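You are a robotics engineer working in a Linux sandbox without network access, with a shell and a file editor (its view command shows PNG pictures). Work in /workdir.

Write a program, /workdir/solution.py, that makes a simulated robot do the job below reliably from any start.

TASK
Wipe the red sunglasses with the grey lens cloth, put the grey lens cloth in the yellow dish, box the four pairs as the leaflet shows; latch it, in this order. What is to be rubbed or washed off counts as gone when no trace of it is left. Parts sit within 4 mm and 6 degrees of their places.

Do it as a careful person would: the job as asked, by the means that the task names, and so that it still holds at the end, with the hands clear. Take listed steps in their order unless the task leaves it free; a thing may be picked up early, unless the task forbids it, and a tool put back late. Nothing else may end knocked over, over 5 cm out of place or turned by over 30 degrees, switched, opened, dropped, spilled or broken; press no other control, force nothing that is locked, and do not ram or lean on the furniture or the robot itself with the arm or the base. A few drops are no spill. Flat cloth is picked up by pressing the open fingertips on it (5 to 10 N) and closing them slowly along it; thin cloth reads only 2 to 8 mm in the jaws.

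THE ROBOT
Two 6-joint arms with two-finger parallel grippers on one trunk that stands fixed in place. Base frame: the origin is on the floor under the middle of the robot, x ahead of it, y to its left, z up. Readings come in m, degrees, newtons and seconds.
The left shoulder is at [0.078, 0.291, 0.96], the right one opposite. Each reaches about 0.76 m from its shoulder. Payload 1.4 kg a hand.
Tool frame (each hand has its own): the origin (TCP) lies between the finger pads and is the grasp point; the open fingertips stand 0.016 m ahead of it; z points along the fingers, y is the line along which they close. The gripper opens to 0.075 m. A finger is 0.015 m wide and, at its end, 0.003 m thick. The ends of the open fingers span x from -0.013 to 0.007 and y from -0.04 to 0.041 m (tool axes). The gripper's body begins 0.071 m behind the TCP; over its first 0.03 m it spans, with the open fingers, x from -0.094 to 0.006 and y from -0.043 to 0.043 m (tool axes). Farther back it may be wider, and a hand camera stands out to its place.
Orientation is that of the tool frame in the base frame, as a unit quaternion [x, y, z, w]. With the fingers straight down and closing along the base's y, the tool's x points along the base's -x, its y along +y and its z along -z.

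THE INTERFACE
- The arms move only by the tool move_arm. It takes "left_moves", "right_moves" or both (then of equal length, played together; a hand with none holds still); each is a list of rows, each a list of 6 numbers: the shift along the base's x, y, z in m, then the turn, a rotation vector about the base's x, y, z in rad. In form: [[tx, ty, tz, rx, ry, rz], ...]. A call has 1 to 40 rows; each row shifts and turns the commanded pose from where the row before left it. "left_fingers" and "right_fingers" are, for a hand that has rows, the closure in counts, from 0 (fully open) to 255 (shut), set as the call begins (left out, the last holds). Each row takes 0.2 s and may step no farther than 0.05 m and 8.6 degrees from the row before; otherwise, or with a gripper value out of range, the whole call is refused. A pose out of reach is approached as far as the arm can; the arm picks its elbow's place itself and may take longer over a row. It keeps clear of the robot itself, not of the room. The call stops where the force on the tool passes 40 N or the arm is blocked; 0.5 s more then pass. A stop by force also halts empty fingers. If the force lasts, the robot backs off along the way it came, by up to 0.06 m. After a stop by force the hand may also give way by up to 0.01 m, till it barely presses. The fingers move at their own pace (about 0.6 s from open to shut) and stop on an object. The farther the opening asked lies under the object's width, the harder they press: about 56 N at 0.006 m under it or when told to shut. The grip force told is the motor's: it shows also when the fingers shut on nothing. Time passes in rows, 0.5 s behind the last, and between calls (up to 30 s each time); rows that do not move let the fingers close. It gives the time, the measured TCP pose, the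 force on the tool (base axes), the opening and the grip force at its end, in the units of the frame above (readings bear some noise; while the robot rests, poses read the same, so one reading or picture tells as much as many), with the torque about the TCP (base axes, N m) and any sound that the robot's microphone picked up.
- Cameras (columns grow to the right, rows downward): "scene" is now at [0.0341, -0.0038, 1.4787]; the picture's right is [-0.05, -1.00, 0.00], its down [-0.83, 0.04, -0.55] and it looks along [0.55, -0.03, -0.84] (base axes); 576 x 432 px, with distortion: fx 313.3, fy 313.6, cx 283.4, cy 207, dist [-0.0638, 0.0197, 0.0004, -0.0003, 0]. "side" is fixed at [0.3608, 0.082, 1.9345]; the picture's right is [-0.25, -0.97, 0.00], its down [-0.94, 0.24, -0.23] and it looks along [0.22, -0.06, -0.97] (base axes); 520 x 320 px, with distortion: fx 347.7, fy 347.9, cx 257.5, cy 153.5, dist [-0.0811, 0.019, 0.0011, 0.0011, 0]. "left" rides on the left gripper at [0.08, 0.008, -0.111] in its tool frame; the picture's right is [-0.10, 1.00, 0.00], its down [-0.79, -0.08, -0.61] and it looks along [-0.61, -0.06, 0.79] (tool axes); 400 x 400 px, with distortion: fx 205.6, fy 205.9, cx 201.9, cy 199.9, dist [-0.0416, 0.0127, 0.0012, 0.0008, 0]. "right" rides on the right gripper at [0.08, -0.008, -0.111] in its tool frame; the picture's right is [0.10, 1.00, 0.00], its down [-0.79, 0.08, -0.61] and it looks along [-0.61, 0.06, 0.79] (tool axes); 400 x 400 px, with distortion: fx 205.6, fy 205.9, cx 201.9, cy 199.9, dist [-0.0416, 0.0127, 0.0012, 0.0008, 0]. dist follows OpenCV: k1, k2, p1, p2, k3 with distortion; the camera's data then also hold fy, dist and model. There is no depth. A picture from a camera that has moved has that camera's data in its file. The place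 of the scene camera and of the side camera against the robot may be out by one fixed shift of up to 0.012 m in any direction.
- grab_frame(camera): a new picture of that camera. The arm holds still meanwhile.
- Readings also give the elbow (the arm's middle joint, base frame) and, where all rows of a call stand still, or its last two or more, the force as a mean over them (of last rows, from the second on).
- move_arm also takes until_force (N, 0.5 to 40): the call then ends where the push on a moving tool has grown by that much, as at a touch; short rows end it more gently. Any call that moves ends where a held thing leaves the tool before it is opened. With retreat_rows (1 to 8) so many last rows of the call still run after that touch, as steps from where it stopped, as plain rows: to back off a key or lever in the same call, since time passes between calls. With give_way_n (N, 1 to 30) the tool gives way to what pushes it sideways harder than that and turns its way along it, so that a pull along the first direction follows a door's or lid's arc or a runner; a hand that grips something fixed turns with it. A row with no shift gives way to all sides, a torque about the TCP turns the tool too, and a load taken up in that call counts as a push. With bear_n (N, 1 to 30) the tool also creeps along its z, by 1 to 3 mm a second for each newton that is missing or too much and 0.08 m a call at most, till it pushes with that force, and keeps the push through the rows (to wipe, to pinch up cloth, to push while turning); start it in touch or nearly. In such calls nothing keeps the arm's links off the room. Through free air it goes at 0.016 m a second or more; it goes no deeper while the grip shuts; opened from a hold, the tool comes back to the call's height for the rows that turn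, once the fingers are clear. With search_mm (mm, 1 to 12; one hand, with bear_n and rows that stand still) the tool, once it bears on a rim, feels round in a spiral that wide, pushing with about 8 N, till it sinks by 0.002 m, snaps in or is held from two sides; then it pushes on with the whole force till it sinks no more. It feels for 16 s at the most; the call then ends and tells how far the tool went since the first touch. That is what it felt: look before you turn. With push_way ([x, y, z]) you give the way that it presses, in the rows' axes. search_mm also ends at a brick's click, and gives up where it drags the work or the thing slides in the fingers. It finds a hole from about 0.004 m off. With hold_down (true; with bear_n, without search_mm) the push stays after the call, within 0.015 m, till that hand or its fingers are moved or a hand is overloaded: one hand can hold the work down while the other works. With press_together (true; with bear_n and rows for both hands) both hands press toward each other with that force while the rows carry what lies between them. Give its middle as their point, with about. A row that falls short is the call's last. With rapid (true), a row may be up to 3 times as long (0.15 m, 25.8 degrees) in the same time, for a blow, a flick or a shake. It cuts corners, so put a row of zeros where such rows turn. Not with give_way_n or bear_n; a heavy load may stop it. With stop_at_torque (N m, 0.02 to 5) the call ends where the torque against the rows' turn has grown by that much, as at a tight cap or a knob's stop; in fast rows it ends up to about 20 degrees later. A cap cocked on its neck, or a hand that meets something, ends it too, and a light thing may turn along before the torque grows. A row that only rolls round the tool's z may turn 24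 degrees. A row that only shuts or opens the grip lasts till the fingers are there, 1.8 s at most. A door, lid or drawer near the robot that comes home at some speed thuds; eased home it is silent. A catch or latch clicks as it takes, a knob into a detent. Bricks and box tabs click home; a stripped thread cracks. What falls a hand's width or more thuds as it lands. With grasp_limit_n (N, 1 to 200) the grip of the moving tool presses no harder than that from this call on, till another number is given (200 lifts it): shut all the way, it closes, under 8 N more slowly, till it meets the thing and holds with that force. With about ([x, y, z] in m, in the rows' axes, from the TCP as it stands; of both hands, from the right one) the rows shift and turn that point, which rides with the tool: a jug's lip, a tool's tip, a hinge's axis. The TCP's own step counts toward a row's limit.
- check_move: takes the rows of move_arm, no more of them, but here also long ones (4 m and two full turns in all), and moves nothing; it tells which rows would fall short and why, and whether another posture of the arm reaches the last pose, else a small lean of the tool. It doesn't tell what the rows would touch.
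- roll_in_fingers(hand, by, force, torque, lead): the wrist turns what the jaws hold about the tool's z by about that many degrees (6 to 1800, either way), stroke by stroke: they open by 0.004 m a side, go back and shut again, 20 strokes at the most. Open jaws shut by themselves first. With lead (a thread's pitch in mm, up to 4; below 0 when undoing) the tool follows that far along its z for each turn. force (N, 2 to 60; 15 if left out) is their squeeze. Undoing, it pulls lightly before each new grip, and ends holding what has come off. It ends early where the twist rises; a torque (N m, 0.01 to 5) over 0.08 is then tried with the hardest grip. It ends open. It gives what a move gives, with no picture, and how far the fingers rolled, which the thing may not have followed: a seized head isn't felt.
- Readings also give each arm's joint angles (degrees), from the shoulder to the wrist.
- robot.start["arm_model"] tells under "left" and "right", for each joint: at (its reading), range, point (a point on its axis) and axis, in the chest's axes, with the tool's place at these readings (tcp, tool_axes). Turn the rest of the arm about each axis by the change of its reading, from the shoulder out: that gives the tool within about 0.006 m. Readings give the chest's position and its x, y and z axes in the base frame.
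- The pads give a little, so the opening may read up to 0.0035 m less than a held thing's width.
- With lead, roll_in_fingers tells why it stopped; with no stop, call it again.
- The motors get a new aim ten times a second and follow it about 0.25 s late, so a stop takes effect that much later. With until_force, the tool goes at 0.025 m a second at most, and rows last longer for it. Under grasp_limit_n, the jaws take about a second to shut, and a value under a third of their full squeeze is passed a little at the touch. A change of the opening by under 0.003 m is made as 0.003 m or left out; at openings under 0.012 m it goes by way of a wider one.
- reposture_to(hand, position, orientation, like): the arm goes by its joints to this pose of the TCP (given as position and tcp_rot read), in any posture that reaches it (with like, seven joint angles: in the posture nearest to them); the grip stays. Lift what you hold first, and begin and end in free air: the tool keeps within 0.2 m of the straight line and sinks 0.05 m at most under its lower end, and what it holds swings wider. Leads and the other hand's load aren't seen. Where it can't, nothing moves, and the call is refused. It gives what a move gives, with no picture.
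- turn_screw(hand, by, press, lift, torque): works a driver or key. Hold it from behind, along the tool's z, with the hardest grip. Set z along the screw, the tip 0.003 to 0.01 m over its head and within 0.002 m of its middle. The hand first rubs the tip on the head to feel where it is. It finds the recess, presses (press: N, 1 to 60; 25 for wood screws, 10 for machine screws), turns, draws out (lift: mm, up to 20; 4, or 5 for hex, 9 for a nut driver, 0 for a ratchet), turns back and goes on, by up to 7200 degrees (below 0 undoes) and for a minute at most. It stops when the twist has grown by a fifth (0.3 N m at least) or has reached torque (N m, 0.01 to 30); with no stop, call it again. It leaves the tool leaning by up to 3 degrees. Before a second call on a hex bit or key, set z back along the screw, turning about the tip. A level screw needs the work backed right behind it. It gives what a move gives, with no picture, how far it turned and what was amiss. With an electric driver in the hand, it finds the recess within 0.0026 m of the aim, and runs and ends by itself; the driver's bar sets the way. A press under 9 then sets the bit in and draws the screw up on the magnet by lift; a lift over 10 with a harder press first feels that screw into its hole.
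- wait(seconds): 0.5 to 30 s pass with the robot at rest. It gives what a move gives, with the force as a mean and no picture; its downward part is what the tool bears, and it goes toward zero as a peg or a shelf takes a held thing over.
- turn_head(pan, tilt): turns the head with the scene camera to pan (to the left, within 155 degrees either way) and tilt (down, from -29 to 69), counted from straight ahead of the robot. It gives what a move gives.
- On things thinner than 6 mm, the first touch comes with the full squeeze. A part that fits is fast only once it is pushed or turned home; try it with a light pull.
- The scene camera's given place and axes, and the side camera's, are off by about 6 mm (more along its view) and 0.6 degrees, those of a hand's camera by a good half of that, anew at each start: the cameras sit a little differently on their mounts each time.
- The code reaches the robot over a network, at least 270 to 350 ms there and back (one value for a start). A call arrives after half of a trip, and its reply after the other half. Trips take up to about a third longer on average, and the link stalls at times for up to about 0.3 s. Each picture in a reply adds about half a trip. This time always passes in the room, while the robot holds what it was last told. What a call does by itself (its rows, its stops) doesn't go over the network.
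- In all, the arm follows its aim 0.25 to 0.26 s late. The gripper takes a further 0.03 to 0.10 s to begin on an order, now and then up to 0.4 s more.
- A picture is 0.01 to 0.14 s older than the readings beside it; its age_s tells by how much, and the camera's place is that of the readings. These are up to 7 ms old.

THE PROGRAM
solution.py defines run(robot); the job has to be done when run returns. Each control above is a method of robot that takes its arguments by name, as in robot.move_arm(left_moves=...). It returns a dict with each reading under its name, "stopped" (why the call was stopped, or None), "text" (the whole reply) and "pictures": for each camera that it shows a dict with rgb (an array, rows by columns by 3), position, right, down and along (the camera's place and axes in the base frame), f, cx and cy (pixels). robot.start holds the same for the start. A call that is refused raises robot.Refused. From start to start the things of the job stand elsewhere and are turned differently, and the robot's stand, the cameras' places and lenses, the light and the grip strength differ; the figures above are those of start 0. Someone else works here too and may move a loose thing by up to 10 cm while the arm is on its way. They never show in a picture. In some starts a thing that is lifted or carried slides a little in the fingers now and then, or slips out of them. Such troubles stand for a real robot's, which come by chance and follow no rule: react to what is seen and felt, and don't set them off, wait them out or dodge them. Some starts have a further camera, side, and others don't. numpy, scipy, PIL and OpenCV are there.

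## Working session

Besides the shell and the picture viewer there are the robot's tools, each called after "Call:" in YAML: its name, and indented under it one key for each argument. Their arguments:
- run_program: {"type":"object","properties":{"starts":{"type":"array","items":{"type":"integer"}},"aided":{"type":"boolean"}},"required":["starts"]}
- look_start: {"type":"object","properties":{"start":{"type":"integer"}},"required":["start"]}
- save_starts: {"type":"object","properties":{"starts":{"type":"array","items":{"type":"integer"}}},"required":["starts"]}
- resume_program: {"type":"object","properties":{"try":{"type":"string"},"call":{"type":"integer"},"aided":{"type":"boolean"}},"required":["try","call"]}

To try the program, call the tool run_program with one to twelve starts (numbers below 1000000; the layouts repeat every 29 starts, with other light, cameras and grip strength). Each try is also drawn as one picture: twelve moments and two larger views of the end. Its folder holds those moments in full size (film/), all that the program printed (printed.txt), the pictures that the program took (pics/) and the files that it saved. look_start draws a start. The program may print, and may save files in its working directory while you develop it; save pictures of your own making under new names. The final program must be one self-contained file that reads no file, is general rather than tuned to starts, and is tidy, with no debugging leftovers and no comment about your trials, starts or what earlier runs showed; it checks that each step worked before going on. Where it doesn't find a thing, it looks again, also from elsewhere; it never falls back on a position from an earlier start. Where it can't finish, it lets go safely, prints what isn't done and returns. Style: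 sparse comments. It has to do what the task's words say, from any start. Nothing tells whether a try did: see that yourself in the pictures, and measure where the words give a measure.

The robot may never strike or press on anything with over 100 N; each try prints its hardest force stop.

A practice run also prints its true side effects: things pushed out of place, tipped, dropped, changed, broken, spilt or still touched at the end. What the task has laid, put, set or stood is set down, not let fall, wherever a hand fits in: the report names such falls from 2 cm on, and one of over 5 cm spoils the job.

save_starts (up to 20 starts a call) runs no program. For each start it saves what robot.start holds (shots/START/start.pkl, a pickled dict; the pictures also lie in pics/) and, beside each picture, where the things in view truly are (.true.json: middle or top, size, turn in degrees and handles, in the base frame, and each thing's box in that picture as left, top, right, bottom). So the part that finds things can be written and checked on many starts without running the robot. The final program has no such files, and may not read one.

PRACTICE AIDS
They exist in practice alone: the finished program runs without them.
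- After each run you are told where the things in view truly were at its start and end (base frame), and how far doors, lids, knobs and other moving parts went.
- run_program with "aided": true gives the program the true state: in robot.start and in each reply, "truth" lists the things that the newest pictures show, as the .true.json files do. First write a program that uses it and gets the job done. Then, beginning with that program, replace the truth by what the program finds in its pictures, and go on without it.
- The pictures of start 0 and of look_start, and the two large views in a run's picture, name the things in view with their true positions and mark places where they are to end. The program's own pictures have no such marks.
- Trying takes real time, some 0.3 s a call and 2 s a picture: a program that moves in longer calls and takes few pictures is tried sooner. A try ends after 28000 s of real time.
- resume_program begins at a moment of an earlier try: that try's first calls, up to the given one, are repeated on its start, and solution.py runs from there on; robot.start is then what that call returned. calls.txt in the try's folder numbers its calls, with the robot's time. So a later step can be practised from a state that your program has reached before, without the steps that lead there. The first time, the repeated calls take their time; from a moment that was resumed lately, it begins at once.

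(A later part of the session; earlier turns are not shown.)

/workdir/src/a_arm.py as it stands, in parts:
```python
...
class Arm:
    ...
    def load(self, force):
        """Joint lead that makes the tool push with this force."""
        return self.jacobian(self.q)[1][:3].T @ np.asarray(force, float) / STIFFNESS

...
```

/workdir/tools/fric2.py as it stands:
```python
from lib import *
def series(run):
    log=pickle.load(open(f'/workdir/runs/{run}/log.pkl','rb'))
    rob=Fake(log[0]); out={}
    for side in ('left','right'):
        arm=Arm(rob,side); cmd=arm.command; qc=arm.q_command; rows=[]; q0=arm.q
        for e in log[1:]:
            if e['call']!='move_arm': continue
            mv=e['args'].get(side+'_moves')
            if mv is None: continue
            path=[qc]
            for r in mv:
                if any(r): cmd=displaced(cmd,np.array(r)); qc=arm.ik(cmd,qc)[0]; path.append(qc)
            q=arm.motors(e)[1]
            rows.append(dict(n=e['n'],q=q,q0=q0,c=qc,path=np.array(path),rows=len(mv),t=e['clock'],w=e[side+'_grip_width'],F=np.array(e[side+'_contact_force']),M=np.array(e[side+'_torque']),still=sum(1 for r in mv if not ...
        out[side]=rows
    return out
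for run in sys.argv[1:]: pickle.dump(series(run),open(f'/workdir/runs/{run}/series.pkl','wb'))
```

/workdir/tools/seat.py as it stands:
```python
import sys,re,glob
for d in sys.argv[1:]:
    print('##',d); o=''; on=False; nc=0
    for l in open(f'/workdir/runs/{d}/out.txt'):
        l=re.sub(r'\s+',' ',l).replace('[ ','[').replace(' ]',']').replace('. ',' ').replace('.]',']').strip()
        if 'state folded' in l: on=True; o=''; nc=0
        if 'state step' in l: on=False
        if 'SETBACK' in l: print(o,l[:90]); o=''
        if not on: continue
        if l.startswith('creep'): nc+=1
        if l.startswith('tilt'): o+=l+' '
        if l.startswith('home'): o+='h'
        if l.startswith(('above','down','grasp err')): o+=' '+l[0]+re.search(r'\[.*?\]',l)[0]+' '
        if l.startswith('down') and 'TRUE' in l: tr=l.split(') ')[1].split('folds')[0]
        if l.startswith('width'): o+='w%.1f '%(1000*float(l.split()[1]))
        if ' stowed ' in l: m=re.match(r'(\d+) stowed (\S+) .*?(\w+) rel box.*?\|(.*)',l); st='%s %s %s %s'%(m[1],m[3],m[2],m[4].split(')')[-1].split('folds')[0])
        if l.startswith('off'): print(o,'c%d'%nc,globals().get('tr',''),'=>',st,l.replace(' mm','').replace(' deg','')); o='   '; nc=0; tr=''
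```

Call:
run_program:
  starts: [0,9,11,3,12,20]
  aided: true

```text
start 0: the program ran to its end; ended at 511 s after 236 calls; force stops 0; side effects: none; picture: runs/045_start0/film.png
truly, at the start (base frame, m): red sunglasses middle [0.426, 0.195, 0.776], turned -90.0 degrees; dish top [0.686, 0.219, 0.754], turned -90.0 degrees; green sunglasses middle [0.426, -0.195, 0.776], turned -90.0 degrees; orange sunglasses middle [0.423, 0.365, 0.775], turned -90.0 degrees; white sunglasses middle [0.426, -0.37, 0.776], turned -90.0 degrees; sunglasses box middle [0.487, 0.0, 0.769], turned -90.0 degrees; padded display board middle [0.487, 0.0, 0.751], turned -90.0 degrees; green sunglasses right temple middle [0.515, -0.12, 0.776], turned to 0.0 degrees (shut 88.0, open 0.0); red sunglasses left temple middle [0.515, 0.12, 0.775], turned to 0.0 degrees (shut 84.0, open 0.0); red sunglasses right temple middle [0.515, 0.27, 0.775], turned to 0.0 degrees (shut 88.0, open 0.0); orange sunglasses left temple middle [0.51, 0.301, 0.776], turned to 0.0 degrees (shut 84.0, open 0.0); brass clasp middle [0.63, 0.0, 0.991], turned to 90.0 degrees (shut 0.0, open 90.0); sunglasses box lid middle [0.623, 0.0, 0.877], turned to 100.0 degrees (shut 0.0, open 100.0); green sunglasses left temple middle [0.515, -0.27, 0.776], turned to 0.0 degrees (shut 84.0, open 0.0); white sunglasses right temple middle [0.515, -0.295, 0.775], turned to 0.0 degrees (shut 88.0, open 0.0); orange sunglasses right temple middle [0.51, 0.429, 0.776], turned to 0.0 degrees (shut 88.0, open 0.0)
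truly, at the end (base frame, m): red sunglasses middle [0.426, 0.195, 0.776], turned -90.0 degrees; dish top [0.686, 0.219, 0.754], turned -90.0 degrees; green sunglasses middle [0.547, 0.0, 0.782], turned -91.0 degrees; orange sunglasses middle [0.506, 0.0, 0.775], turned -87.0 degrees; white sunglasses middle [0.426, -0.37, 0.776], turned -90.0 degrees; white sunglasses right temple middle [0.515, -0.295, 0.775], turned to 0.0 degrees (shut 88.0, open 0.0); red sunglasses right temple middle [0.515, 0.27, 0.775], turned to 0.0 degrees (shut 88.0, open 0.0); white sunglasses left temple middle [0.515, -0.445, 0.775], turned to 0.0 degrees (shut 84.0, open 0.0); red sunglasses left temple middle [0.515, 0.12, 0.775], turned to 0.0 degrees (shut 84.0, open 0.0); orange sunglasses right temple middle [0.51, -0.016, 0.779], turned to 88.5 degrees (shut 88.0, open 0.0); orange sunglasses left temple middle [0.512, 0.017, 0.785], turned to 83.5 degrees (shut 84.0, open 0.0)
truly, parts that move: green sunglasses right temple turns from 88 (shut) to 0 (open) degrees: 0 at the start, 0 to 88.5 on the way, 88.5 at the end; red sunglasses left temple turns from 84 (shut) to 0 (open) degrees: 0 at the start, 0 to 0 on the way, 0 at the end; red sunglasses right temple turns from 88 (shut) to 0 (open) degrees: 0 at the start, 0 to 0 on the way, 0 at the end; orange sunglasses left temple turns from 84 (shut) to 0 (open) degrees: 0 at the start, 0 to 83.5 on the way, 83.5 at the end; brass clasp turns from 0 (shut) to 90 (open) degrees: 90 at the start, 90 to 90 on the way, 90 at the end; sunglasses box lid turns from 0 (shut) to 100 (open) degrees: 100 at the start, 100 to 100 on the way, 100 at the end; green sunglasses left temple turns from 84 (shut) to 0 (open) degrees: 0 at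 the start, 0 to 83.5 on the way, 83.5 at the end; white sunglasses right temple turns from 88 (shut) to 0 (open) degrees: 0 at the start, 0 to 0 on the way, 0 at the end
Setback: the orange pair doesn't sit in its place
Setback: the orange pair doesn't show in its slot
Setback: the orange pair doesn't show in its slot
Setback: the orange pair doesn't show in its slot

start 9: the program ran to its end; ended at 619 s after 263 calls; force stops 0; side effects: none; picture: runs/045_start9/film.png
truly, at the start (base frame, m): red sunglasses middle [0.426, 0.145, 0.776], turned -90.0 degrees; dish top [0.686, 0.169, 0.754], turned -90.0 degrees; green sunglasses middle [0.426, -0.245, 0.776], turned -90.0 degrees; orange sunglasses middle [0.423, 0.315, 0.775], turned -90.0 degrees; white sunglasses middle [0.426, -0.42, 0.776], turned -90.0 degrees; sunglasses box middle [0.487, -0.05, 0.769], turned -90.0 degrees; padded display board middle [0.487, -0.05, 0.751], turned -90.0 degrees; green sunglasses right temple middle [0.515, -0.17, 0.776], turned to 0.0 degrees (shut 88.0, open 0.0); brass clasp middle [0.63, -0.05, 0.991], turned to 90.0 degrees (shut 0.0, open 90.0); sunglasses box lid middle [0.623, -0.05, 0.877], turned to 100.0 degrees (shut 0.0, open 100.0); red sunglasses left temple middle [0.515, 0.07, 0.775], turned to 0.0 degrees (shut 84.0, open 0.0); red sunglasses right temple middle [0.515, 0.22, 0.775], turned to 0.0 degrees (shut 88.0, open 0.0); orange sunglasses left temple middle [0.51, 0.251, 0.776], turned to 0.0 degrees (shut 84.0, open 0.0); green sunglasses left temple middle [0.515, -0.32, 0.776], turned to 0.0 degrees (shut 84.0, open 0.0); white sunglasses right temple middle [0.515, -0.345, 0.775], turned to 0.0 degrees (shut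 88.0, open 0.0); orange sunglasses right temple middle [0.51, 0.379, 0.776], turned to 0.0 degrees (shut 88.0, open 0.0)
truly, at the end (base frame, m): red sunglasses middle [0.409, -0.051, 0.782], turned -90.0 degrees; dish top [0.686, 0.169, 0.754], turned -90.0 degrees; green sunglasses middle [0.548, -0.051, 0.782], turned -90.0 degrees; white sunglasses middle [0.454, -0.05, 0.782], turned -90.0 degrees; brass clasp middle [0.386, -0.051, 0.778], turned to 0.0 degrees (shut 0.0, open 90.0); sunglasses box lid middle [0.485, -0.051, 0.807], turned to -0.0 degrees (shut 0.0, open 100.0); white sunglasses left temple middle [0.469, -0.045, 0.781], turned to 83.5 degrees (shut 84.0, open 0.0); sunglasses box middle [0.485, -0.051, 0.769], turned -90.0 degrees; padded display board middle [0.487, -0.05, 0.751], turned -90.0 degrees
truly, parts that move: green sunglasses right temple turns from 88 (shut) to 0 (open) degrees: 0 at the start, 0 to 88.5 on the way, 88.5 at the end; brass clasp turns from 0 (shut) to 90 (open) degrees: 90 at the start, -0 to 90 on the way, 0 at the end; sunglasses box lid turns from 0 (shut) to 100 (open) degrees: 100 at the start, -0 to 100 on the way, -0 at the end; red sunglasses left temple turns from 84 (shut) to 0 (open) degrees: 0 at the start, 0 to 83.5 on the way, 83.5 at the end; red sunglasses right temple turns from 88 (shut) to 0 (open) degrees: 0 at the start, 0 to 88.5 on the way, 88.4 at the end; orange sunglasses left temple turns from 84 (shut) to 0 (open) degrees: 0 at the start, 0 to 83.5 on the way, 83.3 at the end; green sunglasses left temple turns from 84 (shut) to 0 (open) degrees: 0 at the start, 0 to 83.5 on the way, 83.5 at the end; white sunglasses right temple turns from 88 (shut) to 0 (open) degrees: 0 at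 the start, 0 to 88.5 on the way, 88.5 at the end

start 11: the program ran to its end; ended at 528 s after 223 calls; force stops 0; side effects: none; picture: runs/045_start11/film.png
truly, at the start (base frame, m): red sunglasses middle [0.376, 0.195, 0.776], turned -90.0 degrees; dish top [0.636, 0.219, 0.754], turned -90.0 degrees; green sunglasses middle [0.376, -0.195, 0.776], turned -90.0 degrees; orange sunglasses middle [0.373, 0.365, 0.775], turned -90.0 degrees; white sunglasses middle [0.376, -0.37, 0.776], turned -90.0 degrees; sunglasses box middle [0.437, 0.0, 0.769], turned -90.0 degrees; red sunglasses right temple middle [0.465, 0.27, 0.775], turned to 0.0 degrees (shut 88.0, open 0.0); orange sunglasses left temple middle [0.46, 0.301, 0.776], turned to 0.0 degrees (shut 84.0, open 0.0); padded display board middle [0.437, 0.0, 0.751], turned -90.0 degrees; green sunglasses right temple middle [0.465, -0.12, 0.776], turned to 0.0 degrees (shut 88.0, open 0.0); red sunglasses left temple middle [0.465, 0.12, 0.775], turned to 0.0 degrees (shut 84.0, open 0.0); brass clasp middle [0.58, 0.0, 0.991], turned to 90.0 degrees (shut 0.0, open 90.0); sunglasses box lid middle [0.573, 0.0, 0.877], turned to 100.0 degrees (shut 0.0, open 100.0); orange sunglasses right temple middle [0.46, 0.429, 0.776], turned to 0.0 degrees (shut 88.0, open 0.0); green sunglasses left temple middle [0.465, -0.27, 0.776], turned to 0.0 degrees (shut 84.0, open 0.0); white sunglasses right temple middle [0.465, -0.295, 0.775], turned to 0.0 degrees (shut 88.0, open 0.0)
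truly, at the end (base frame, m): red sunglasses middle [0.363, 0.0, 0.782], turned -90.0 degrees; dish top [0.636, 0.219, 0.754], turned -90.0 degrees; green sunglasses middle [0.498, 0.001, 0.782], turned -90.0 degrees; white sunglasses middle [0.408, 0.001, 0.782], turned -91.0 degrees; brass clasp middle [0.338, 0.0, 0.778], turned to 0.0 degrees (shut 0.0, open 90.0); sunglasses box lid middle [0.437, 0.0, 0.807], turned to -0.0 degrees (shut 0.0, open 100.0); spray cap middle [0.675, -0.259, 0.848], turned -110.0 degrees; yellow dish middle [0.636, 0.219, 0.759], turned -90.0 degrees; spray pump middle [0.675, -0.259, 0.799], turned -110.0 degrees; sunglasses box middle [0.437, 0.0, 0.769], turned -90.0 degrees; padded display board middle [0.437, 0.0, 0.751], turned -90.0 degrees
truly, parts that move: red sunglasses right temple turns from 88 (shut) to 0 (open) degrees: 0 at the start, 0 to 88.5 on the way, 88.5 at the end; orange sunglasses left temple turns from 84 (shut) to 0 (open) degrees: 0 at the start, 0 to 83.5 on the way, 83.3 at the end; green sunglasses right temple turns from 88 (shut) to 0 (open) degrees: 0 at the start, 0 to 88.5 on the way, 88.5 at the end; red sunglasses left temple turns from 84 (shut) to 0 (open) degrees: 0 at the start, 0 to 83.5 on the way, 83.5 at the end; brass clasp turns from 0 (shut) to 90 (open) degrees: 90 at the start, -0 to 90 on the way, 0 at the end; sunglasses box lid turns from 0 (shut) to 100 (open) degrees: 100 at the start, -0 to 100 on the way, -0 at the end; orange sunglasses right temple turns from 88 (shut) to 0 (open) degrees: 0 at the start, 0 to 88.5 on the way, 88.5 at the end; green sunglasses left temple turns from 84 (shut) to 0 (open) degrees: 0 at the start, 0 to 83.5 on the way, 83.5 at the end

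start 3: the program ran to its end; ended at 564 s after 233 calls; force stops 0; side effects: none; picture: runs/045_start3/film.png
truly, at the start (base frame, m): red sunglasses middle [0.426, 0.145, 0.776], turned -90.0 degrees; dish top [0.686, 0.169, 0.754], turned -90.0 degrees; green sunglasses middle [0.426, -0.245, 0.776], turned -90.0 degrees; orange sunglasses middle [0.423, 0.315, 0.775], turned -90.0 degrees; white sunglasses middle [0.426, -0.42, 0.776], turned -90.0 degrees; green sunglasses right temple middle [0.515, -0.17, 0.776], turned to 0.0 degrees (shut 88.0, open 0.0); sunglasses box middle [0.487, -0.05, 0.769], turned -90.0 degrees; red sunglasses right temple middle [0.515, 0.22, 0.775], turned to 0.0 degrees (shut 88.0, open 0.0); orange sunglasses left temple middle [0.51, 0.251, 0.776], turned to 0.0 degrees (shut 84.0, open 0.0); padded display board middle [0.487, -0.05, 0.751], turned -90.0 degrees; brass clasp middle [0.63, -0.05, 0.991], turned to 90.0 degrees (shut 0.0, open 90.0); red sunglasses left temple middle [0.515, 0.07, 0.775], turned to 0.0 degrees (shut 84.0, open 0.0); sunglasses box lid middle [0.623, -0.05, 0.877], turned to 100.0 degrees (shut 0.0, open 100.0); green sunglasses left temple middle [0.515, -0.32, 0.776], turned to 0.0 degrees (shut 84.0, open 0.0); orange sunglasses right temple middle [0.51, 0.379, 0.776], turned to 0.0 degrees (shut 88.0, open 0.0); white sunglasses right temple middle [0.515, -0.345, 0.775], turned to 0.0 degrees (shut 88.0, open 0.0)
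truly, at the end (base frame, m): red sunglasses middle [0.411, -0.05, 0.782], turned -90.0 degrees; dish top [0.686, 0.169, 0.754], turned -90.0 degrees; green sunglasses middle [0.55, -0.05, 0.782], turned -90.0 degrees; white sunglasses middle [0.458, -0.05, 0.782], turned -89.0 degrees; brass clasp middle [0.387, -0.05, 0.778], turned to 0.0 degrees (shut 0.0, open 90.0); sunglasses box lid middle [0.486, -0.05, 0.807], turned to -0.0 degrees (shut 0.0, open 100.0); sunglasses box middle [0.486, -0.05, 0.769], turned -90.0 degrees; padded display board middle [0.487, -0.05, 0.751], turned -90.0 degrees
truly, parts that move: green sunglasses right temple turns from 88 (shut) to 0 (open) degrees: 0 at the start, 0 to 88.5 on the way, 88.5 at the end; red sunglasses right temple turns from 88 (shut) to 0 (open) degrees: 0 at the start, 0 to 88.5 on the way, 88.5 at the end; orange sunglasses left temple turns from 84 (shut) to 0 (open) degrees: 0 at the start, 0 to 83.5 on the way, 83.1 at the end; brass clasp turns from 0 (shut) to 90 (open) degrees: 90 at the start, -0 to 90 on the way, 0 at the end; red sunglasses left temple turns from 84 (shut) to 0 (open) degrees: 0 at the start, 0 to 83.5 on the way, 83.5 at the end; sunglasses box lid turns from 0 (shut) to 100 (open) degrees: 100 at the start, -0 to 100 on the way, -0 at the end; green sunglasses left temple turns from 84 (shut) to 0 (open) degrees: 0 at the start, 0 to 83.5 on the way, 83.5 at the end; orange sunglasses right temple turns from 88 (shut) to 0 (open) degrees: 0 at the start, 0 to 88.5 on the way, 88.4 at the end

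start 12: the program ran to its end; ended at 557 s after 228 calls; force stops 0; side effects: none; picture: runs/045_start12/film.png
truly, at the start (base frame, m): red sunglasses middle [0.376, 0.245, 0.776], turned -90.0 degrees; dish top [0.636, 0.269, 0.754], turned -90.0 degrees; green sunglasses middle [0.376, -0.145, 0.776], turned -90.0 degrees; orange sunglasses middle [0.373, 0.415, 0.775], turned -90.0 degrees; white sunglasses middle [0.376, -0.32, 0.776], turned -90.0 degrees; green sunglasses right temple middle [0.465, -0.07, 0.776], turned to 0.0 degrees (shut 88.0, open 0.0); sunglasses box middle [0.437, 0.05, 0.769], turned -90.0 degrees; padded display board middle [0.437, 0.05, 0.751], turned -90.0 degrees; red sunglasses left temple middle [0.465, 0.17, 0.775], turned to 0.0 degrees (shut 84.0, open 0.0); red sunglasses right temple middle [0.465, 0.32, 0.775], turned to 0.0 degrees (shut 88.0, open 0.0); orange sunglasses left temple middle [0.46, 0.351, 0.776], turned to 0.0 degrees (shut 84.0, open 0.0); brass clasp middle [0.58, 0.05, 0.991], turned to 90.0 degrees (shut 0.0, open 90.0); sunglasses box lid middle [0.573, 0.05, 0.877], turned to 100.0 degrees (shut 0.0, open 100.0); green sunglasses left temple middle [0.465, -0.22, 0.776], turned to 0.0 degrees (shut 84.0, open 0.0); white sunglasses right temple middle [0.465, -0.245, 0.775], turned to 0.0 degrees (shut 88.0, open 0.0); orange sunglasses right temple middle [0.46, 0.479, 0.776], turned to 0.0 degrees (shut 88.0, open 0.0)
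truly, at the end (base frame, m): dish top [0.636, 0.269, 0.754], turned -90.0 degrees; green sunglasses middle [0.497, 0.05, 0.782], turned -89.0 degrees; orange sunglasses middle [0.453, 0.05, 0.781], turned -90.0 degrees; white sunglasses middle [0.407, 0.052, 0.782], turned -91.0 degrees; brass clasp middle [0.338, 0.05, 0.778], turned to 0.0 degrees (shut 0.0, open 90.0); sunglasses box lid middle [0.437, 0.05, 0.807], turned to -0.0 degrees (shut 0.0, open 100.0); white sunglasses left temple middle [0.421, 0.057, 0.781], turned to 83.5 degrees (shut 84.0, open 0.0); sunglasses box middle [0.437, 0.05, 0.769], turned -90.0 degrees; padded display board middle [0.437, 0.05, 0.751], turned -90.0 degrees; yellow dish middle [0.636, 0.269, 0.759], turned -90.0 degrees; spray cap middle [0.675, -0.209, 0.848], turned -110.0 degrees; spray pump middle [0.675, -0.209, 0.799], turned -110.0 degrees
truly, parts that move: green sunglasses right temple turns from 88 (shut) to 0 (open) degrees: 0 at the start, 0 to 88.5 on the way, 88.5 at the end; red sunglasses left temple turns from 84 (shut) to 0 (open) degrees: 0 at the start, 0 to 83.5 on the way, 83.5 at the end; red sunglasses right temple turns from 88 (shut) to 0 (open) degrees: 0 at the start, 0 to 88.5 on the way, 88.5 at the end; orange sunglasses left temple turns from 84 (shut) to 0 (open) degrees: 0 at the start, 0 to 83.5 on the way, 83.3 at the end; brass clasp turns from 0 (shut) to 90 (open) degrees: 90 at the start, -0 to 90 on the way, 0 at the end; sunglasses box lid turns from 0 (shut) to 100 (open) degrees: 100 at the start, -0 to 100 on the way, -0 at the end; green sunglasses left temple turns from 84 (shut) to 0 (open) degrees: 0 at the start, 0 to 83.5 on the way, 83.5 at the end; white sunglasses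 right temple turns from 88 (shut) to 0 (open) degrees: 0 at the start, 0 to 88.5 on the way, 88.5 at the end

start 20: the program ran to its end; ended at 580 s after 265 calls; force stops 0; side effects: none; picture: runs/045_start20/film.png
truly, at the start (base frame, m): red sunglasses middle [0.426, 0.195, 0.776], turned -90.0 degrees; dish top [0.686, 0.219, 0.754], turned -90.0 degrees; green sunglasses middle [0.426, -0.195, 0.776], turned -90.0 degrees; orange sunglasses middle [0.423, 0.365, 0.775], turned -90.0 degrees; white sunglasses middle [0.426, -0.37, 0.776], turned -90.0 degrees; red sunglasses left temple middle [0.515, 0.12, 0.775], turned to 0.0 degrees (shut 84.0, open 0.0); red sunglasses right temple middle [0.515, 0.27, 0.775], turned to 0.0 degrees (shut 88.0, open 0.0); green sunglasses right temple middle [0.515, -0.12, 0.776], turned to 0.0 degrees (shut 88.0, open 0.0); orange sunglasses left temple middle [0.51, 0.301, 0.776], turned to 0.0 degrees (shut 84.0, open 0.0); sunglasses box middle [0.487, 0.0, 0.769], turned -90.0 degrees; padded display board middle [0.487, 0.0, 0.751], turned -90.0 degrees; green sunglasses left temple middle [0.515, -0.27, 0.776], turned to 0.0 degrees (shut 84.0, open 0.0); brass clasp middle [0.63, 0.0, 0.991], turned to 90.0 degrees (shut 0.0, open 90.0); sunglasses box lid middle [0.623, 0.0, 0.877], turned to 100.0 degrees (shut 0.0, open 100.0); white sunglasses right temple middle [0.515, -0.295, 0.775], turned to 0.0 degrees (shut 88.0, open 0.0); orange sunglasses right temple middle [0.51, 0.429, 0.776], turned to 0.0 degrees (shut 88.0, open 0.0)
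truly, at the end (base frame, m): red sunglasses middle [0.426, 0.195, 0.776], turned -90.0 degrees; dish top [0.686, 0.219, 0.754], turned -90.0 degrees; green sunglasses middle [0.549, -0.003, 0.782], turned -89.0 degrees; orange sunglasses middle [0.504, -0.001, 0.781], turned -89.0 degrees; white sunglasses middle [0.457, -0.001, 0.782], turned -90.0 degrees; red sunglasses right temple middle [0.515, 0.27, 0.775], turned to 0.0 degrees (shut 88.0, open 0.0); red sunglasses left temple middle [0.515, 0.12, 0.775], turned to 0.0 degrees (shut 84.0, open 0.0); white sunglasses right temple middle [0.464, -0.006, 0.781], turned to 88.5 degrees (shut 88.0, open 0.0)
truly, parts that move: red sunglasses left temple turns from 84 (shut) to 0 (open) degrees: 0 at the start, 0 to 0 on the way, 0 at the end; red sunglasses right temple turns from 88 (shut) to 0 (open) degrees: 0 at the start, 0 to 0 on the way, 0 at the end; green sunglasses right temple turns from 88 (shut) to 0 (open) degrees: 0 at the start, 0 to 88.5 on the way, 88.5 at the end; orange sunglasses left temple turns from 84 (shut) to 0 (open) degrees: 0 at the start, 0 to 83.5 on the way, 83.3 at the end; green sunglasses left temple turns from 84 (shut) to 0 (open) degrees: 0 at the start, 0 to 83.5 on the way, 83.5 at the end; brass clasp turns from 0 (shut) to 90 (open) degrees: 90 at the start, 90 to 90 on the way, 90 at the end; sunglasses box lid turns from 0 (shut) to 100 (open) degrees: 100 at the start, 100 to 100 on the way, 100 at the end; white sunglasses right temple turns from 88 (shut) to 0 (open) degrees: 0 at the start, 0 to 88.5 on the way, 88.5 at the end
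Setback: the box doesn't show as it should
Setback: the box doesn't show as it should
Setback: the box doesn't show as it should
Setback: the box doesn't show as it should
```

```bash
cd /workdir; sed -i "s/        if l.startswith('width'): o+=/        if l.startswith(('before','after')) and 'TRUE' in l: tr=(tr if l[0]=='a' else '')+' '+l[0]+l.split(') ')[1].split('folds')[0].replace('yaw ','y').replace('tilt ','t').replace('.0','')\n        if l.startswith('width'): o+=/" tools/seat.py; python3 tools/seat.py 045_start0 045_start9 045_start11 045_start3 045_start12 045_start20 | sed 's/yaw /y/g; s/tilt /t/g' | cut -c1-220
```

```text
## 045_start0
t13 hh d[0.1 0.5 -0.4]  c6  b[56 0 30] y-1 t14  a[61 0 29] y-1 t0  => 58 green 70/0.58  [61 0 29] y-1.0 t0  off [0.4 0.1 0.3] [0.1 -1 -0.8]
t0 hh d[-0.4 0.3 0.1]  c7  b[13 1 29] y1 t3  a[17 1 29] y-2 t7  => 102 orange 110/0.63  [9 2 26] y1.0 t37  off [-7.6 2.3 1.6] [0.3 -31.3 0.6]
   hh g[-0 0.3 -1.9]  c6  => 115 orange 121/0.66  [10 2 26] y0.0 t37  off [-7.1 1.5 2] [0.4 -32.8 0.4]
   hhh g[-0.6 0.3 -2.6]  c9  => 132 orange 63/0.51  [20 0 22] y3.0 t58  off [-2.4 4.5 -7.8] [-1.2 5.8 2.1]
   hhh g[1.3 -0.5 5.3] hh g[2.1 -0.9 5.4] hh g[1.8 -0.8 5.3]  c16  => 160 orange 57/0.45  [20 0 22] y3.0 t58  off [-6.7 4.6 -0.5] [0 -1.4 2.2]
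   hhh g[1.6 -0.8 0.3] w0.7  c9  => 179 orange 70/0.44  [20 0 22] y3.0 t58  off [4.3 6.6 3.5] [-2.7 -12.8 -9.2]
   hh g[2.3 -1.1 1.2]  SETBACK 190 the orange pair doesn't sit in its place ['line 1391, in box_pair']
 SETBACK 199 the orange pair doesn't show in its slot ['line 1387, in box_pair', 'line 1346
 c6  => 209 orange 80/0.51  [20 0 22] y3.0 t58  off [-0.2 4.4 1.2] [5.8 -3.4 -1.3]
   h g[2.2 -1.4 3.9] w0.0  SETBACK 222 the orange pair doesn't show in its slot ['line 1387, in box_pair', 'line 1346
 SETBACK 231 the orange pair doesn't show in its slot ['line 1387, in box_pair', 'line 1346
## 045_start9
t13 hh d[-0.2 -0.1 0.4]  c6  b[56 0 30] y0 t14  a[62 0 29] y0 t0  => 58 green 85/0.70  [62 0 29] y0.0 t0  off [1.4 -0.1 0.4] [0.1 -0.5 -0.3]
t2 hhh d[-1.6 -1.1 -1.2] hh d[-1.2 0.1 -1.3]  c17  b[11 0 29] y-1 t3  a[17 -1 29] y2 t2  => 116 orange 96/0.73  [17 -1 28] y2.0 t0  off [3.2 -0.8 0.6] [-0.1 -0.4 1.8]
   hhh g[-2.2 0.8 -1.9] w2.7 hhh d[0.9 -0.5 0.6]  c25  b[14 -2 29] y0 t3  a[16 -3 28] y0 t0  => 156 orange 89/0.72  [14 -3 28] y0.0 t0  off [0.2 -2.5 0.5] [-0.1 -1 -0.1]
t0 h d[-0.8 -0.1 -0.7]  c4  b[-31 0 30] y0 t2  a[-31 0 29] y0 t0  => 196 white 93/0.65  [-31 0 29] y0.0 t0  off [-0.6 0.7 0.7] [0.1 -0.5 0]
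t0 hh d[-0.2 -1.7 1]  c7  b[-76 -2 31] y0 t3  a[-75 -1 29] y0 t0  => 240 red 107/0.73  [-75 -1 29] y0.0 t0  off [0.1 -0.6 0.7] [0 0.5 -0.4]
## 045_start11
t12 hhh d[-0.7 0.2 0.4]  c12  b[56 0 30] y0 t13  a[61 1 29] y0 t0  => 66 green 80/0.65  [61 1 29] y0.0 t0  off [-0.3 0.7 0.3] [0.1 0.2 -0.5]
t0 hh d[-0.5 -1.8 0.6] h d[-0.2 -0.4 0.2]  c11  b[14 0 29] y0 t1  a[15 0 28] y1 t0  => 115 orange 115/0.82  [15 0 28] y1.0 t0  off [1.1 -0.3 0.4] [-0.1 0.4 0.4]
t0 hh d[1.1 0.9 1.1]  c8  b[-29 1 31] y0 t2  a[-29 1 29] y-1 t0  => 160 white 110/0.75  [-29 1 29] y-1.0 t0  off [0.7 1.3 0.5] [0.2 -0.1 -0.8]
t0 hh d[0.5 0.1 -0]  c5  b[-76 0 31] y0 t3  a[-74 0 29] y0 t0  => 202 red 114/0.73  [-74 0 29] y0.0 t0  off [1.8 0.2 0.8] [-0 0.1 0.1]
## 045_start3
t13 h d[0.6 1 1.1]  c8  b[57 1 31] y-1 t14  a[56 0 29] y0 t17  => 59 green 69/0.58  [56 0 29] y0.0 t18  off [-5.6 -0.3 0.8] [0.2 -17.9 -0.1]
   hh g[0 -1.1 -2.1]  c6  => 72 green 94/0.72  [64 0 29] y0.0 t0  off [2.5 0.2 0.7] [0.2 -0.1 0.1]
t5 hh d[2.2 -0.7 1.3] hh d[0.3 -0.4 1.5]  c12  b[11 -2 31] y0 t9  a[13 -1 29] y0 t3  => 124 orange 95/0.77  [15 -1 28] y0.0 t0  off [0.4 -0.8 0.5] [-0.2 -0.3 0]
t0 hh d[0.1 0.5 -0.2]  c6  b[-31 0 31] y0 t2  a[-29 0 29] y1 t0  => 168 white 124/0.81  [-29 0 29] y1.0 t0  off [1.4 0.4 0.6] [-0.1 -0 1.2]
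t0 h d[-0.6 -0.4 -0.2]  c4  b[-76 0 30] y0 t2  a[-75 0 29] y0 t0  => 208 red 110/0.75  [-75 0 29] y0.0 t0  off [-0.4 -0 0.7] [0 -0.1 -0.3]
## 045_start12
t11 hh d[-0.6 0.3 0]  c8  b[56 0 30] y1 t11  a[60 0 29] y1 t0  => 61 green 84/0.70  [60 0 29] y1.0 t0  off [-1.1 -0.2 0.4] [0 0.4 0.6]
t0 hh d[0.8 -0.8 0.4]  c6  b[15 -1 29] y1 t3  a[17 -1 28] y1 t0  => 104 orange 119/0.80  [17 -1 28] y1.0 t0  off [2.8 -0.6 0.6] [-0.2 -0.1 0.9]
   h g[-0 -0.3 -0.5] w2.5 hh d[-0.2 -0.1 0.5]  c8  b[15 0 29] y0 t1  a[16 0 28] y0 t0  => 124 orange 111/0.80  [16 0 28] y0.0 t0  off [1.7 -0.3 0.4] [-0.1 0.2 -0.3]
t0 hh d[0.8 0.7 -0]  c5  b[-31 2 31] y0 t2  a[-31 2 29] y-1 t0  => 166 white 118/0.82  [-31 2 29] y-1.0 t0  off [-0.6 1.7 0.3] [0.1 0.4 -0.9]
t0 h d[-0.7 0 -1.4]  c4  b[-77 -1 30] y0 t1  a[-77 0 29] y0 t0  => 206 red 104/0.73  [-77 0 29] y0.0 t0  off [-1.3 -0.5 0.4] [-0 0.7 -0.1]
## 045_start20
t10 hh d[-0 0.2 0.7]  c7  b[57 -2 33] y0 t12  a[61 -3 29] y1 t0  => 59 green 86/0.69  [62 -3 29] y1.0 t0  off [-0.2 -0.9 -0.3] [-0 -2 1]
t1 h d[0.5 -2.2 1.2] hhh d[0.3 -0.4 1.2]  c14  b[15 -1 30] y2 t5  a[17 -1 29] y2 t1  => 112 orange 118/0.81  [17 -1 28] y2.0 t0  off [3.1 -0.9 0.5] [-0.2 -0.1 1.8]
   hhh g[2.2 -1.2 10.1] hh g[4.6 -2.8 10.3] hh g[2.4 -1.4 1.3] w2.6 hhh d[1.3 0.3 -0.2]  c31  b[16 -1 29] y1 t2  a[18 -1 28] y1 t0  => 162 orange 112/0.80  [17 -1 28] y1.0 t0  off [2.9 -0.3 0.6] [-0.2 -0.3 0.8]
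t0  SETBACK 191 the box doesn't show as it should ['line 1385, in box_pair', 'line 1295, in st
t0 hh d[-0.7 -0.4 -0.4]  SETBACK 240 the box doesn't show as it should ['line 1387, in box_pair', 'line 1338, in mi
 SETBACK 250 the box doesn't show as it should ['line 1387, in box_pair', 'line 1338, in mi
 SETBACK 260 the box doesn't show as it should ['line 1387, in box_pair', 'line 1338, in mi
```

```bash
cd /workdir && grep -A22 "state folded_orange" runs/045_start0/out.txt | cut -c1-150 | tail -18; grep -B3 -A4 "^before" runs/045_start9/out.txt | sed -n 10,17p | cut -c1-150; cd tools; python3 fric2.py 045_start0 045_start9; cat > jl.py <<'EOF'
import pickle,numpy as np,sys
S=pickle.load(open(f'/workdir/runs/{sys.argv[1]}/series.pkl','rb'))[sys.argv[2]]
for b in S:
    if int(sys.argv[3])<=b['n']<=int(sys.argv[4]):
        d=np.degrees(b['q']-b['q0'])
        print('%3d r%2d/%d t%.1f w%.1f'%(b['n'],b['rows'],b['still'],b['t'],b['w']*1000),' | '.join('%5.1f %5.2f %5.2f'%(np.degrees(b['q'][j]),np.clip(d[j],-9.99,9.99),np.degrees(b['c'][j]-b['q'][j])) for j in (0,1,2,3,4)))
EOF
python3 jl.py 045_start0 left 88 100; python3 jl.py 045_start9 left 106 114
```

```text
86 scene 183/0.80 box 166/213 surprise [-8.9 -5.7  0.5] [-0.1  0.1 -0.6] box [0.4773 0.0043 0.7546 0.0153]
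      creep [-1.68  0.25  0.   -2.37 -1.15  0.99] [-0.08  0.8   0.    0.   -0.07  0.2 ] [-2.2  1.8 -4.2 -0.4 -0.5  0.4]
      creep [ 0.   -1.35  0.    0.    0.    0.  ] [0.15 0.19 0.   0.06 0.   0.01] [-1.4 -0.2 -1.1 -0.6 -0.9  0.3]
89 scene 199/0.81 box 175/221 surprise [ 0.6  0.7 -0.8] [-0. -0.  0.] box [0.4773 0.0042 0.7548 0.014 ]
      creep [ 0.    2.77  0.   -2.05  0.    0.  ] [ 0.   -0.21  0.27 -1.02  0.    0.  ] [ 3.7 -1.8  0.7 -0.7 -0.9  0.4]
91 scene 171/0.77 box 154/205 surprise [-0.7 -0.   0.2] [-0. -0. -0.] box [0.4773 0.0041 0.7546 0.0139]
   home [ 3.1 -1.8  1.4 -0.8 -1.   0.4]
      creep [0.  0.  0.  0.6 0.  0. ] [ 0.    0.    0.03 -0.27  0.    0.  ] [ 1.  -0.4 -0.2 -0.5 -0.6  0.4]
      creep [0.   0.   0.   0.26 0.   0.  ] [0.   0.   0.   0.01 0.   0.  ] [-0.   0.2 -0.1 -0.4 -0.5  0.4]
94 scene 177/0.82 box 162/201 surprise [-0.2 -0.1  0.3] [-0.  0.  0.] box [0.4773 0.0042 0.7545 0.014 ]
   home [ 0.4 -0.3  1.1 -0.5 -0.6  0.4]
      creep [0.   0.99 0.   0.   0.   0.  ] [ 0.   -0.09  0.01 -0.02  0.    0.  ] [ 0.  -0.   0.7 -0.  -0.   0. ]
down [-0.4  0.3  0.1] TRUE(0) [13.  1. 29.] yaw 1.0 tilt 3 folds [83.3, 88.5] [-0.6 -0.7  0.6]
before TRUE(0) [13.  1. 29.] yaw 1.0 tilt 3 folds [83.3, 88.5]
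after TRUE(0) [17.  1. 29.] yaw -2.0 tilt 7 folds [83.3, 88.5] 0.0077
      creep [ 0.   -3.03  0.    1.82  0.18  0.  ] [ 0.   -0.26  0.    0.53  0.1   0.01] [-1.4  1.1  1.1 -0.2 -0.6  0. ]
102 scene 205/0.82 box 174/218 surprise [7.6 2.9 0.3] [0.1 0.1 0.2] box [0.4767 0.004  0.7546 0.0125]
102 stowed 56/0.41 orange rel box [9.8 6.1 5.6] [ 0.4  0.4 -5.5] folds [87. 87.] | TRUE(0) [ 9.  2. 26.] yaw 1.0 tilt 37 folds [83.4, 88.5]
   home [ 0.5 -1.3  2.4 -0.2 -0.3 -0.2]
      creep [0.   1.18 0.   0.   0.   0.  ] [ 0.    0.04  0.    0.01  0.   -0.01] [-0.1  0.4 -0.1  0.   0.   0. ]
down [-1.2  0.1 -1.3] TRUE(0) [11.  0. 29.] yaw -1.0 tilt 3 folds [83.3, 88.5] [ 0.1  0.  -0.2]
before TRUE(0) [11.  0. 29.] yaw -1.0 tilt 3 folds [83.3, 88.5]
after TRUE(0) [17. -1. 29.] yaw 2.0 tilt 2 folds [83.4, 88.5] 0.0095
      creep [ 0.   -2.85 -0.    1.69  0.31  0.  ] [ 0.   -0.21 -0.38  0.11  0.13 -0.08] [ 1.6 -0.7  2.2 -0.4 -1.2  0. ]
116 scene 189/0.79 box 158/208 surprise [2.7 1.5 0.6] [ 0.1  0.1 -0.1] box [ 0.4814 -0.0531  0.7545 -0.0018]
116 stowed 96/0.73 orange rel box [17.1 -0.9  6.6] [-0.1 -0.4  1.8] folds [83. 88.] | TRUE(0) [17. -1. 28.] yaw 2.0 tilt 0 folds [83.4, 88.5]
 88 r 4/2 t227.9 w2.8  32.5  0.35 -0.19 |  52.1 -1.42 -2.69 |  62.5 -0.00  0.07 |  44.8  0.13 -0.61 |  69.8  0.12 -0.15
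 90 r 5/2 t230.4 w2.8  32.5 -0.04 -0.00 |  54.9  2.82  1.70 |  62.8  0.29 -0.22 |  41.7 -3.14 -0.34 |  69.7 -0.07 -0.08
 92 r 3/2 t232.5 w2.8  32.5  0.04 -0.04 |  54.8 -0.09  0.83 |  62.8  0.03 -0.25 |  42.1  0.43  1.43 |  69.7 -0.01 -0.06
 93 r 3/2 t233.9 w2.8  32.5 -0.02 -0.01 |  54.8  0.01  0.81 |  62.8 -0.02 -0.22 |  42.4  0.27  1.40 |  69.7 -0.01 -0.05
 95 r 5/2 t236.7 w2.8  32.4 -0.04  0.03 |  55.8  0.97  1.82 |  62.8  0.03 -0.25 |  42.3 -0.05  0.52 |  69.7  0.01 -0.06
 97 r 4/4 t238.8 w7.7  32.4 -0.05  0.08 |  55.9  0.07  1.76 |  62.8 -0.03 -0.22 |  42.2 -0.12  0.63 |  69.8  0.10 -0.16
 99 r 6/2 t241.4 w7.7  32.5  0.11 -0.05 |  52.3 -3.55 -2.34 |  62.8  0.01 -0.24 |  44.6  2.38  0.82 |  70.1  0.32  0.81
100 r 2/0 t242.7 w7.7  33.2  0.71  0.43 |  46.8 -5.51 -1.94 |  61.9 -0.94 -1.24 |  49.6  4.98  1.73 |  70.3  0.16  0.82
106 r 3/2 t256.3 w2.7  32.8  0.02  0.06 |  63.1  0.00 -1.50 |  48.1  0.08 -0.75 |  50.5  0.38  1.89 |  59.7 -0.03 -0.31
107 r 3/2 t257.9 w2.7  32.8  0.03 -0.08 |  63.1 -0.02 -1.48 |  48.1  0.00 -0.72 |  50.5  0.01  0.97 |  59.4 -0.32 -1.37
109 r 5/2 t260.5 w2.7  32.9  0.05 -0.14 |  64.6  1.48  2.03 |  48.1  0.00 -0.71 |  50.5  0.01  0.96 |  59.4  0.02 -0.44
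111 r 4/4 t263.1 w9.5  32.8 -0.01 -0.12 |  64.6 -0.00  2.03 |  48.1 -0.01 -0.70 |  50.2 -0.32  1.27 |  59.5  0.07 -0.51
113 r 7/2 t265.9 w9.4  32.8 -0.07 -0.05 |  61.2 -3.31 -2.17 |  47.7 -0.41 -0.30 |  52.0  1.81  1.77 |  60.0  0.54  0.91
114 r 2/0 t267.5 w9.4  33.3  0.52  0.66 |  55.6 -5.67 -1.63 |  47.4 -0.27 -1.73 |  56.8  4.82  1.84 |  60.0 -0.06  1.18
```

```bash
cd /workdir && grep -A8 "state folded_white" runs/045_start20/out.txt | cut -c1-200; grep -E "^(23[5-9]|2[45][0-9]) " runs/045_start20/out.txt | cut -c1-200; ls runs/045_start20 | grep -E "f0(19|24)"
```

```text
== state folded_white call 187
189 scene 156/0.62 box 123/208 surprise [-0.4  0.6  0.1] [-0.2  0.2  0.1] box [ 0.4914 -0.0025  0.7542 -0.0006]
189 held 53/0.56 white rel box [ -22.2 -169.4   88.1] [2.  0.6 0.5] folds [84. 89.] | TRUE(0) [ -23. -175.  117.] yaw 2.0 tilt 2 folds [83.5, 88.5]
   in hand change [ 0.1  1.3 -0.2] mm [-2.1 -0.1 -0.2] deg
tilt 0
191 scene 88/0.40 box 65/192 surprise [-0.1 -0.1  0.7] [ 0.1 -0.2 -0. ] box [ 0.4914 -0.0025  0.7542 -0.0006] DOUBT 0.012 True
SETBACK 191 the box doesn't show as it should ['line 1385, in box_pair', 'line 1295, in stow', 'line 938, in look_at_box']
196 scene 37/0.95 box 0/0 surprise [ 0.1  0.1 -0.5] [-0.1  0.1  0.1] box [ 0.4913 -0.0026  0.7542 -0.0006]
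196 held 53/0.57 TRIES 2 white rel box [ -66.7 -359.    55. ] [4.  1.8 4.2] folds [80. 91.] | TRUE(0) [ -63. -368.   85.] yaw 2.0 tilt 3 folds [83.5, 88.5]
--
== state folded_white call 222
224 scene 153/0.67 box 127/188 surprise [0.3 0.6 0.2] [-0.1  0.   0.1] box [ 0.493  -0.0021  0.7534  0.001 ]
224 held 50/0.57 white rel box [ -20.2 -167.8   86.4] [0.1 0.5 0.3] folds [83. 87.] | TRUE(0) [ -19. -170.  113.] yaw 1.0 tilt 1 folds [83.5, 88.5]
   in hand change [-0.2  0.4 -0.1] mm [-0.2  0.  -0. ] deg
tilt 0
226 scene 105/0.48 box 93/203 surprise [ 0.3 -1.   1.4] [ 0.1 -0.1  0.1] box [ 0.4927 -0.002   0.7532  0.0001]
      creep [ 0.   -0.    0.   -2.01  0.    1.5 ] [ 0.    0.   -0.    0.11  0.   -0.09] [-0.8  0.   0.5 -0.1 -1.5  0. ]
228 scene 123/0.55 box 110/201 surprise [-0.3 -0.4  1. ] [ 0.1 -0.1  0.1] box [ 0.4925 -0.0021  0.753  -0.0001]
      creep [ 0.    3.15  0.   -2.47  0.    0.42] [ 0.11 -0.14  0.05 -0.25  0.    0.07] [ 0.4  1.5  0.6 -0.4 -1.  -0.2]
240 scene 137/0.49 box 102/237 surprise [-0.9  1.   0.9] [ 0.1 -0.4  0. ] box [ 0.4921 -0.0022  0.7525  0.0009] DOUBT 0.012 True
247 scene 219/0.75 box 174/247 surprise [ 1.2  2.  -0. ] [0.  0.  0.1] box [0.4948 0.0002 0.7525 0.0037]
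250 scene 129/0.46 box 94/238 surprise [-0.7  1.8  0.6] [ 0.1 -0.3 -0. ] box [0.4948 0.0002 0.7525 0.0037] DOUBT 0.012 True
257 scene 219/0.76 box 174/244 surprise [1.4 0.9 0.1] [-0.   0.   0.1] box [0.4959 0.0008 0.7524 0.0045]
f0191_scene.jpg
f0196_held.jpg
f0196_scene.jpg
f0240_scene.jpg
f0247_scene.jpg
```

```bash
cd /workdir && grep -E "^[0-9]+ scene|^mount" runs/045_start20/out.txt | head -24 | cut -c1-170; python3 tools/up.py /tmp/a.png 0.75 1 - 2 runs/045_start20/f0191_scene.jpg runs/045_start20/f0240_scene.jpg; cat src/d_scene.py
```

```text
mount 84 [  77.     9.1 -107.1]
5 scene 214/0.90 box 181/203 surprise [12.6  3.2 -0.9] [-0.7 -0.9  2.6] box [ 0.5012  0.0046  0.7528 -0.0089]
mount 85 [  76.7    9.7 -106.6]
7 scene 231/0.97 box 194/196 surprise [-2.2  0.4 -1.8] [0.5 0.4 0.6] box [ 0.5005  0.0027  0.7515 -0.0028]
9 scene 168/0.93 box 118/124 surprise [ 1.5 -0.7  1.6] [-0.  -0.1  0.4] box [0.4984 0.0019 0.7542 0.0029]
mount 47 [  80.1   -5.9 -120.5]
11 scene 235/0.89 box 200/226 surprise [ 10.4  -5.9 -14.8] [-1.6  1.5  2.2] box [ 0.4902 -0.0014  0.7551 -0.0101]
mount 92 [  77.7   -8.3 -108. ]
13 scene 133/0.56 box 112/197 surprise [-3.5 -0.   2.4] [ 2.1 -0.6 -0.1] box [ 0.4922 -0.0002  0.7541 -0.0048]
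15 scene 180/0.93 box 130/136 surprise [1.6 4.3 6.4] [ 0.1 -1.3 -0.2] box [0.4957 0.0001 0.7478 0.0044]
18 scene 160/0.85 box 135/142 surprise [-3.8  2.2  3.4] [ 0.1 -0.6  0.3] box [0.4949 0.0004 0.7477 0.0034]
20 scene 32/0.73 box 0/0 surprise [1.9 0.1 2.1] [ 0.1 -0.2 -0. ] box [0.4941 0.0003 0.75   0.0016]
25 scene 20/0.44 box 0/0 surprise [-0.5 -0.4 -0.1] [-0.2  0.4  0.1] box [0.4941 0.0003 0.75   0.0016]
41 scene 160/0.66 box 148/200 surprise [ 0.7 -1.2 -2.3] [-1.2  0.4  0.5] box [ 0.4945 -0.      0.7485  0.0012]
43 scene 138/0.70 box 118/169 surprise [-6.1 -0.3  2.3] [ 0.2 -0.1 -0.5] box [ 0.4942 -0.0001  0.7486  0.0005]
45 scene 129/0.68 box 115/165 surprise [-0.3  0.   0.4] [-0.1  0.1 -0.1] box [ 0.494  -0.0003  0.7486  0.0007]
47 scene 120/0.68 box 110/160 surprise [-0.2  1.   0.3] [-0.1  0.   0. ] box [ 0.4939 -0.0004  0.7488  0.0003]
49 scene 121/0.68 box 110/161 surprise [-0.   0.2  0.3] [-0.1  0.   0. ] box [ 0.4939 -0.0005  0.7489 -0.0002]
59 scene 126/0.51 box 98/213 surprise [-1.3 -3.9  3.4] [ 0.  -0.5  0.1] box [ 0.494  -0.0018  0.7498  0.0003]
62 scene 46/0.96 box 1/2 surprise [ 4.3 -1.5 -1.1] [-0.1  0.1 -0.1] box [ 0.4941 -0.0023  0.75    0.0017]
64 scene 48/0.96 box 0/0 surprise [-0.3  0.  -0.3] [-0.2  0.2  0.2] box [ 0.4936 -0.002   0.7508  0.003 ]
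69 scene 33/0.94 box 0/0 surprise [ 0.5 -0.2 -0.3] [-0.1 -0.2  0. ] box [ 0.4936 -0.0021  0.7504  0.0031]
85 scene 171/0.81 box 133/173 surprise [-0.9 -1.3  0.3] [ 0.   0.1 -0. ] box [ 0.4935 -0.0019  0.7509  0.0037]
87 scene 175/0.80 box 150/192 surprise [0.7 0.4 0. ] [-0.1  0.  -0.1] box [ 0.4934 -0.0018  0.7509  0.0037]


class Scene:
    """Kalman filter over the box, the board under it and the errors of both arms."""

    def __init__(self, arms):
        self.arms, n = arms, len(arms[0].flaw)
        self.part = {arm.side: slice(7 + i * n, 7 + (i + 1) * n) for i, arm in enumerate(arms)}
        self.x, self.cov = np.zeros(7 + 2 * n), np.eye(7 + 2 * n)
        self.shut = False

    def assume(self, indices, values, spreads):
        self.x[indices] = values
        self.cov[indices, :] = self.cov[:, indices] = 0
        self.cov[indices, indices] = np.square(spreads)

    @property
    def box(self):
        return flat(self.x[:4])

    @property
    def board(self):
        return flat(self.x[[4, 5, 2, 6]])

    def update(self, arm, view):
        """Takes in a picture of a hand's camera; the box is sought farther off if it isn't where it was."""
        for doubt in (0.0003, 0.004, 0.012):
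            self.match(arm, view, doubt)
            if not view.box_missed:
                break

    def match(self, arm, view, doubt):
        prior, A = self.cov.copy(), np.zeros((13, len(self.x)))
        prior[[0, 1, 3], [0, 1, 3]] += np.square([doubt, doubt, 6 * doubt])
        A[:6, self.part[arm.side]] = arm.flaws(arm.q)
        A[6:, :7] = np.eye(7)
        unsteady = np.arange(-3 * len(STRETCHES), 0) + self.part[arm.side].stop
        prior[unsteady, unsteady] += A[:, unsteady].any(0) * (0.35 + 300 * doubt) ** 2
        mean = A @ self.x
        cov = A @ prior @ A.T + np.diag([0.0004] * 3 + [0.002] * 3 + [1e-5] * 7) ** 2
        board = board_edges(apply(inv(self.board), view.pose[:3, 3]))
        box = shut_edges(apply(inv(self.box), view.pose[:3, 3])) if self.shut else BOX_EDGES
        blocks = np.array([[-0.095, -0.086, 0.002, 0.095, 0.086, 0.057]]) if self.shut else BOX_WALLS

        def camera(x):
            return displaced(arm.reading, x) @ arm.mount

        def world(x):
            return np.r_[moved(flat(x[6:10]), box), moved(flat(x[[10, 11, 8, 12]]), board)]

        def model(x):
            return moved(inv(camera(x)), world(x))

        def visible(x):
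            T = inv(flat(x[6:10]))
            points, eye = apply(T, world(x)[:, :3]), apply(T, camera(x)[:3, 3])
            clear = in_sight(points, eye, blocks)
            clear[:len(box)] &= norm(eye[:2]) < max(0.24, 1.8 * eye[2])
            return clear

        start = likeliest(view, model, mean, cov, visible(mean))
        fit = Fit(view, model, mean, cov, (8, 5, 3, 2), start, visible)
        gain = prior @ A.T @ np.linalg.inv(cov)
        good, shown = fit.good[:len(box)].sum(), fit.shown[:len(box)].sum()
        view.box_seen = good >= 20 and good > (0.42 + 8 * doubt) * shown
        view.box_missed = shown >= 45 and not view.box_seen
        if fit.count >= 15 and fit.share > 0.45 and not view.box_missed:
            self.x = self.x + gain @ (fit.x - mean)
            self.cov = prior - gain @ (cov - fit.cov) @ gain.T
            view.pose = camera(fit.x)
            for each in self.arms:
                each.flaw = self.x[self.part[each.side]]
        else:
            view.pose = camera(mean)
        fit.edges, fit.surprise, fit.box = model(fit.x), fit.x - mean, (good, shown)  #D
        view.fit, view.doubt = fit, doubt  #D

    def register(self, view):
        """Corrects the place of a fixed camera by the box and the board that it shows."""
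        board = board_edges(apply(inv(self.board), view.pose[:3, 3]))
        edges = np.r_[moved(self.box, BOX_EDGES), moved(self.board, board)]
        shown = in_sight(apply(inv(self.box), edges[:, :3]), apply(inv(self.box), view.pose[:3, 3]), BOX_WALLS)
        mean, cov, given = np.zeros(6), np.diag([0.01, 0.01, 0.012, 0.01, 0.01, 0.01]) ** 2, view.pose

        def model(x):
            return moved(inv(given @ nudge(x)), edges[shown])

        fit = Fit(view, model, mean, cov, (4, 3, 2), likeliest(view, model, mean, cov, True))
        view.pose = given @ nudge(fit.x)
        fit.edges = model(fit.x); view.fit = fit  #D


def mask(view, points):
    """Shuts out the part of the picture that these points, in the base frame, span."""
    points = apply(inv(view.pose), points)
    if (points[:, 2] > 0.02).all():
        cv2.fillConvexPoly(view.free, cv2.convexHull(np.round(view.project(points)).astype(np.int32)), 0)


def corners(block):
    return np.array([[x, y, z] for x in block[0::3] for y in block[1::3] for z in block[2::3]])


def mask_gripper(view, mount, width):
    T = inv(mount)
    body = np.array([[x, y, z] for x in (-0.09, 0.01) for y in (-0.062, 0.062) for z in (-0.056, -0.09)])
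    parts = [body] + [(np.r_[FINGER_BACK, FINGER_FIN] + [0, width / 2, 0]) * [1, s, 1] for s in (-1, 1)]
    for points in parts:
        hull = cv2.convexHull(np.round(view.project(apply(T, points))).astype(np.int32))
        cv2.fillConvexPoly(view.free, hull, 0)
    view.free[int(view.project(apply(T, [0, 0, -0.085]))[1]):] = 0
    view.free = cv2.erode(view.free, np.ones((5, 5), np.uint8))


def fit_mount(view, arm):
    """The camera's true place on the gripper, from the outline of the open fingers."""
    given, edges = inv(arm.reading) @ view.pose, finger_edges(arm.width)
    mean, cov = np.zeros(6), np.diag([0.0025, 0.0025, 0.004, 0.004, 0.004, 0.004]) ** 2

    def model(x):
        return moved(inv(given @ nudge(x)), edges)

    fit = Fit(view, model, mean, cov, (4, 3, 2), likeliest(view, model, mean, cov, True))
    return given @ nudge(fit.x), fit.count
```

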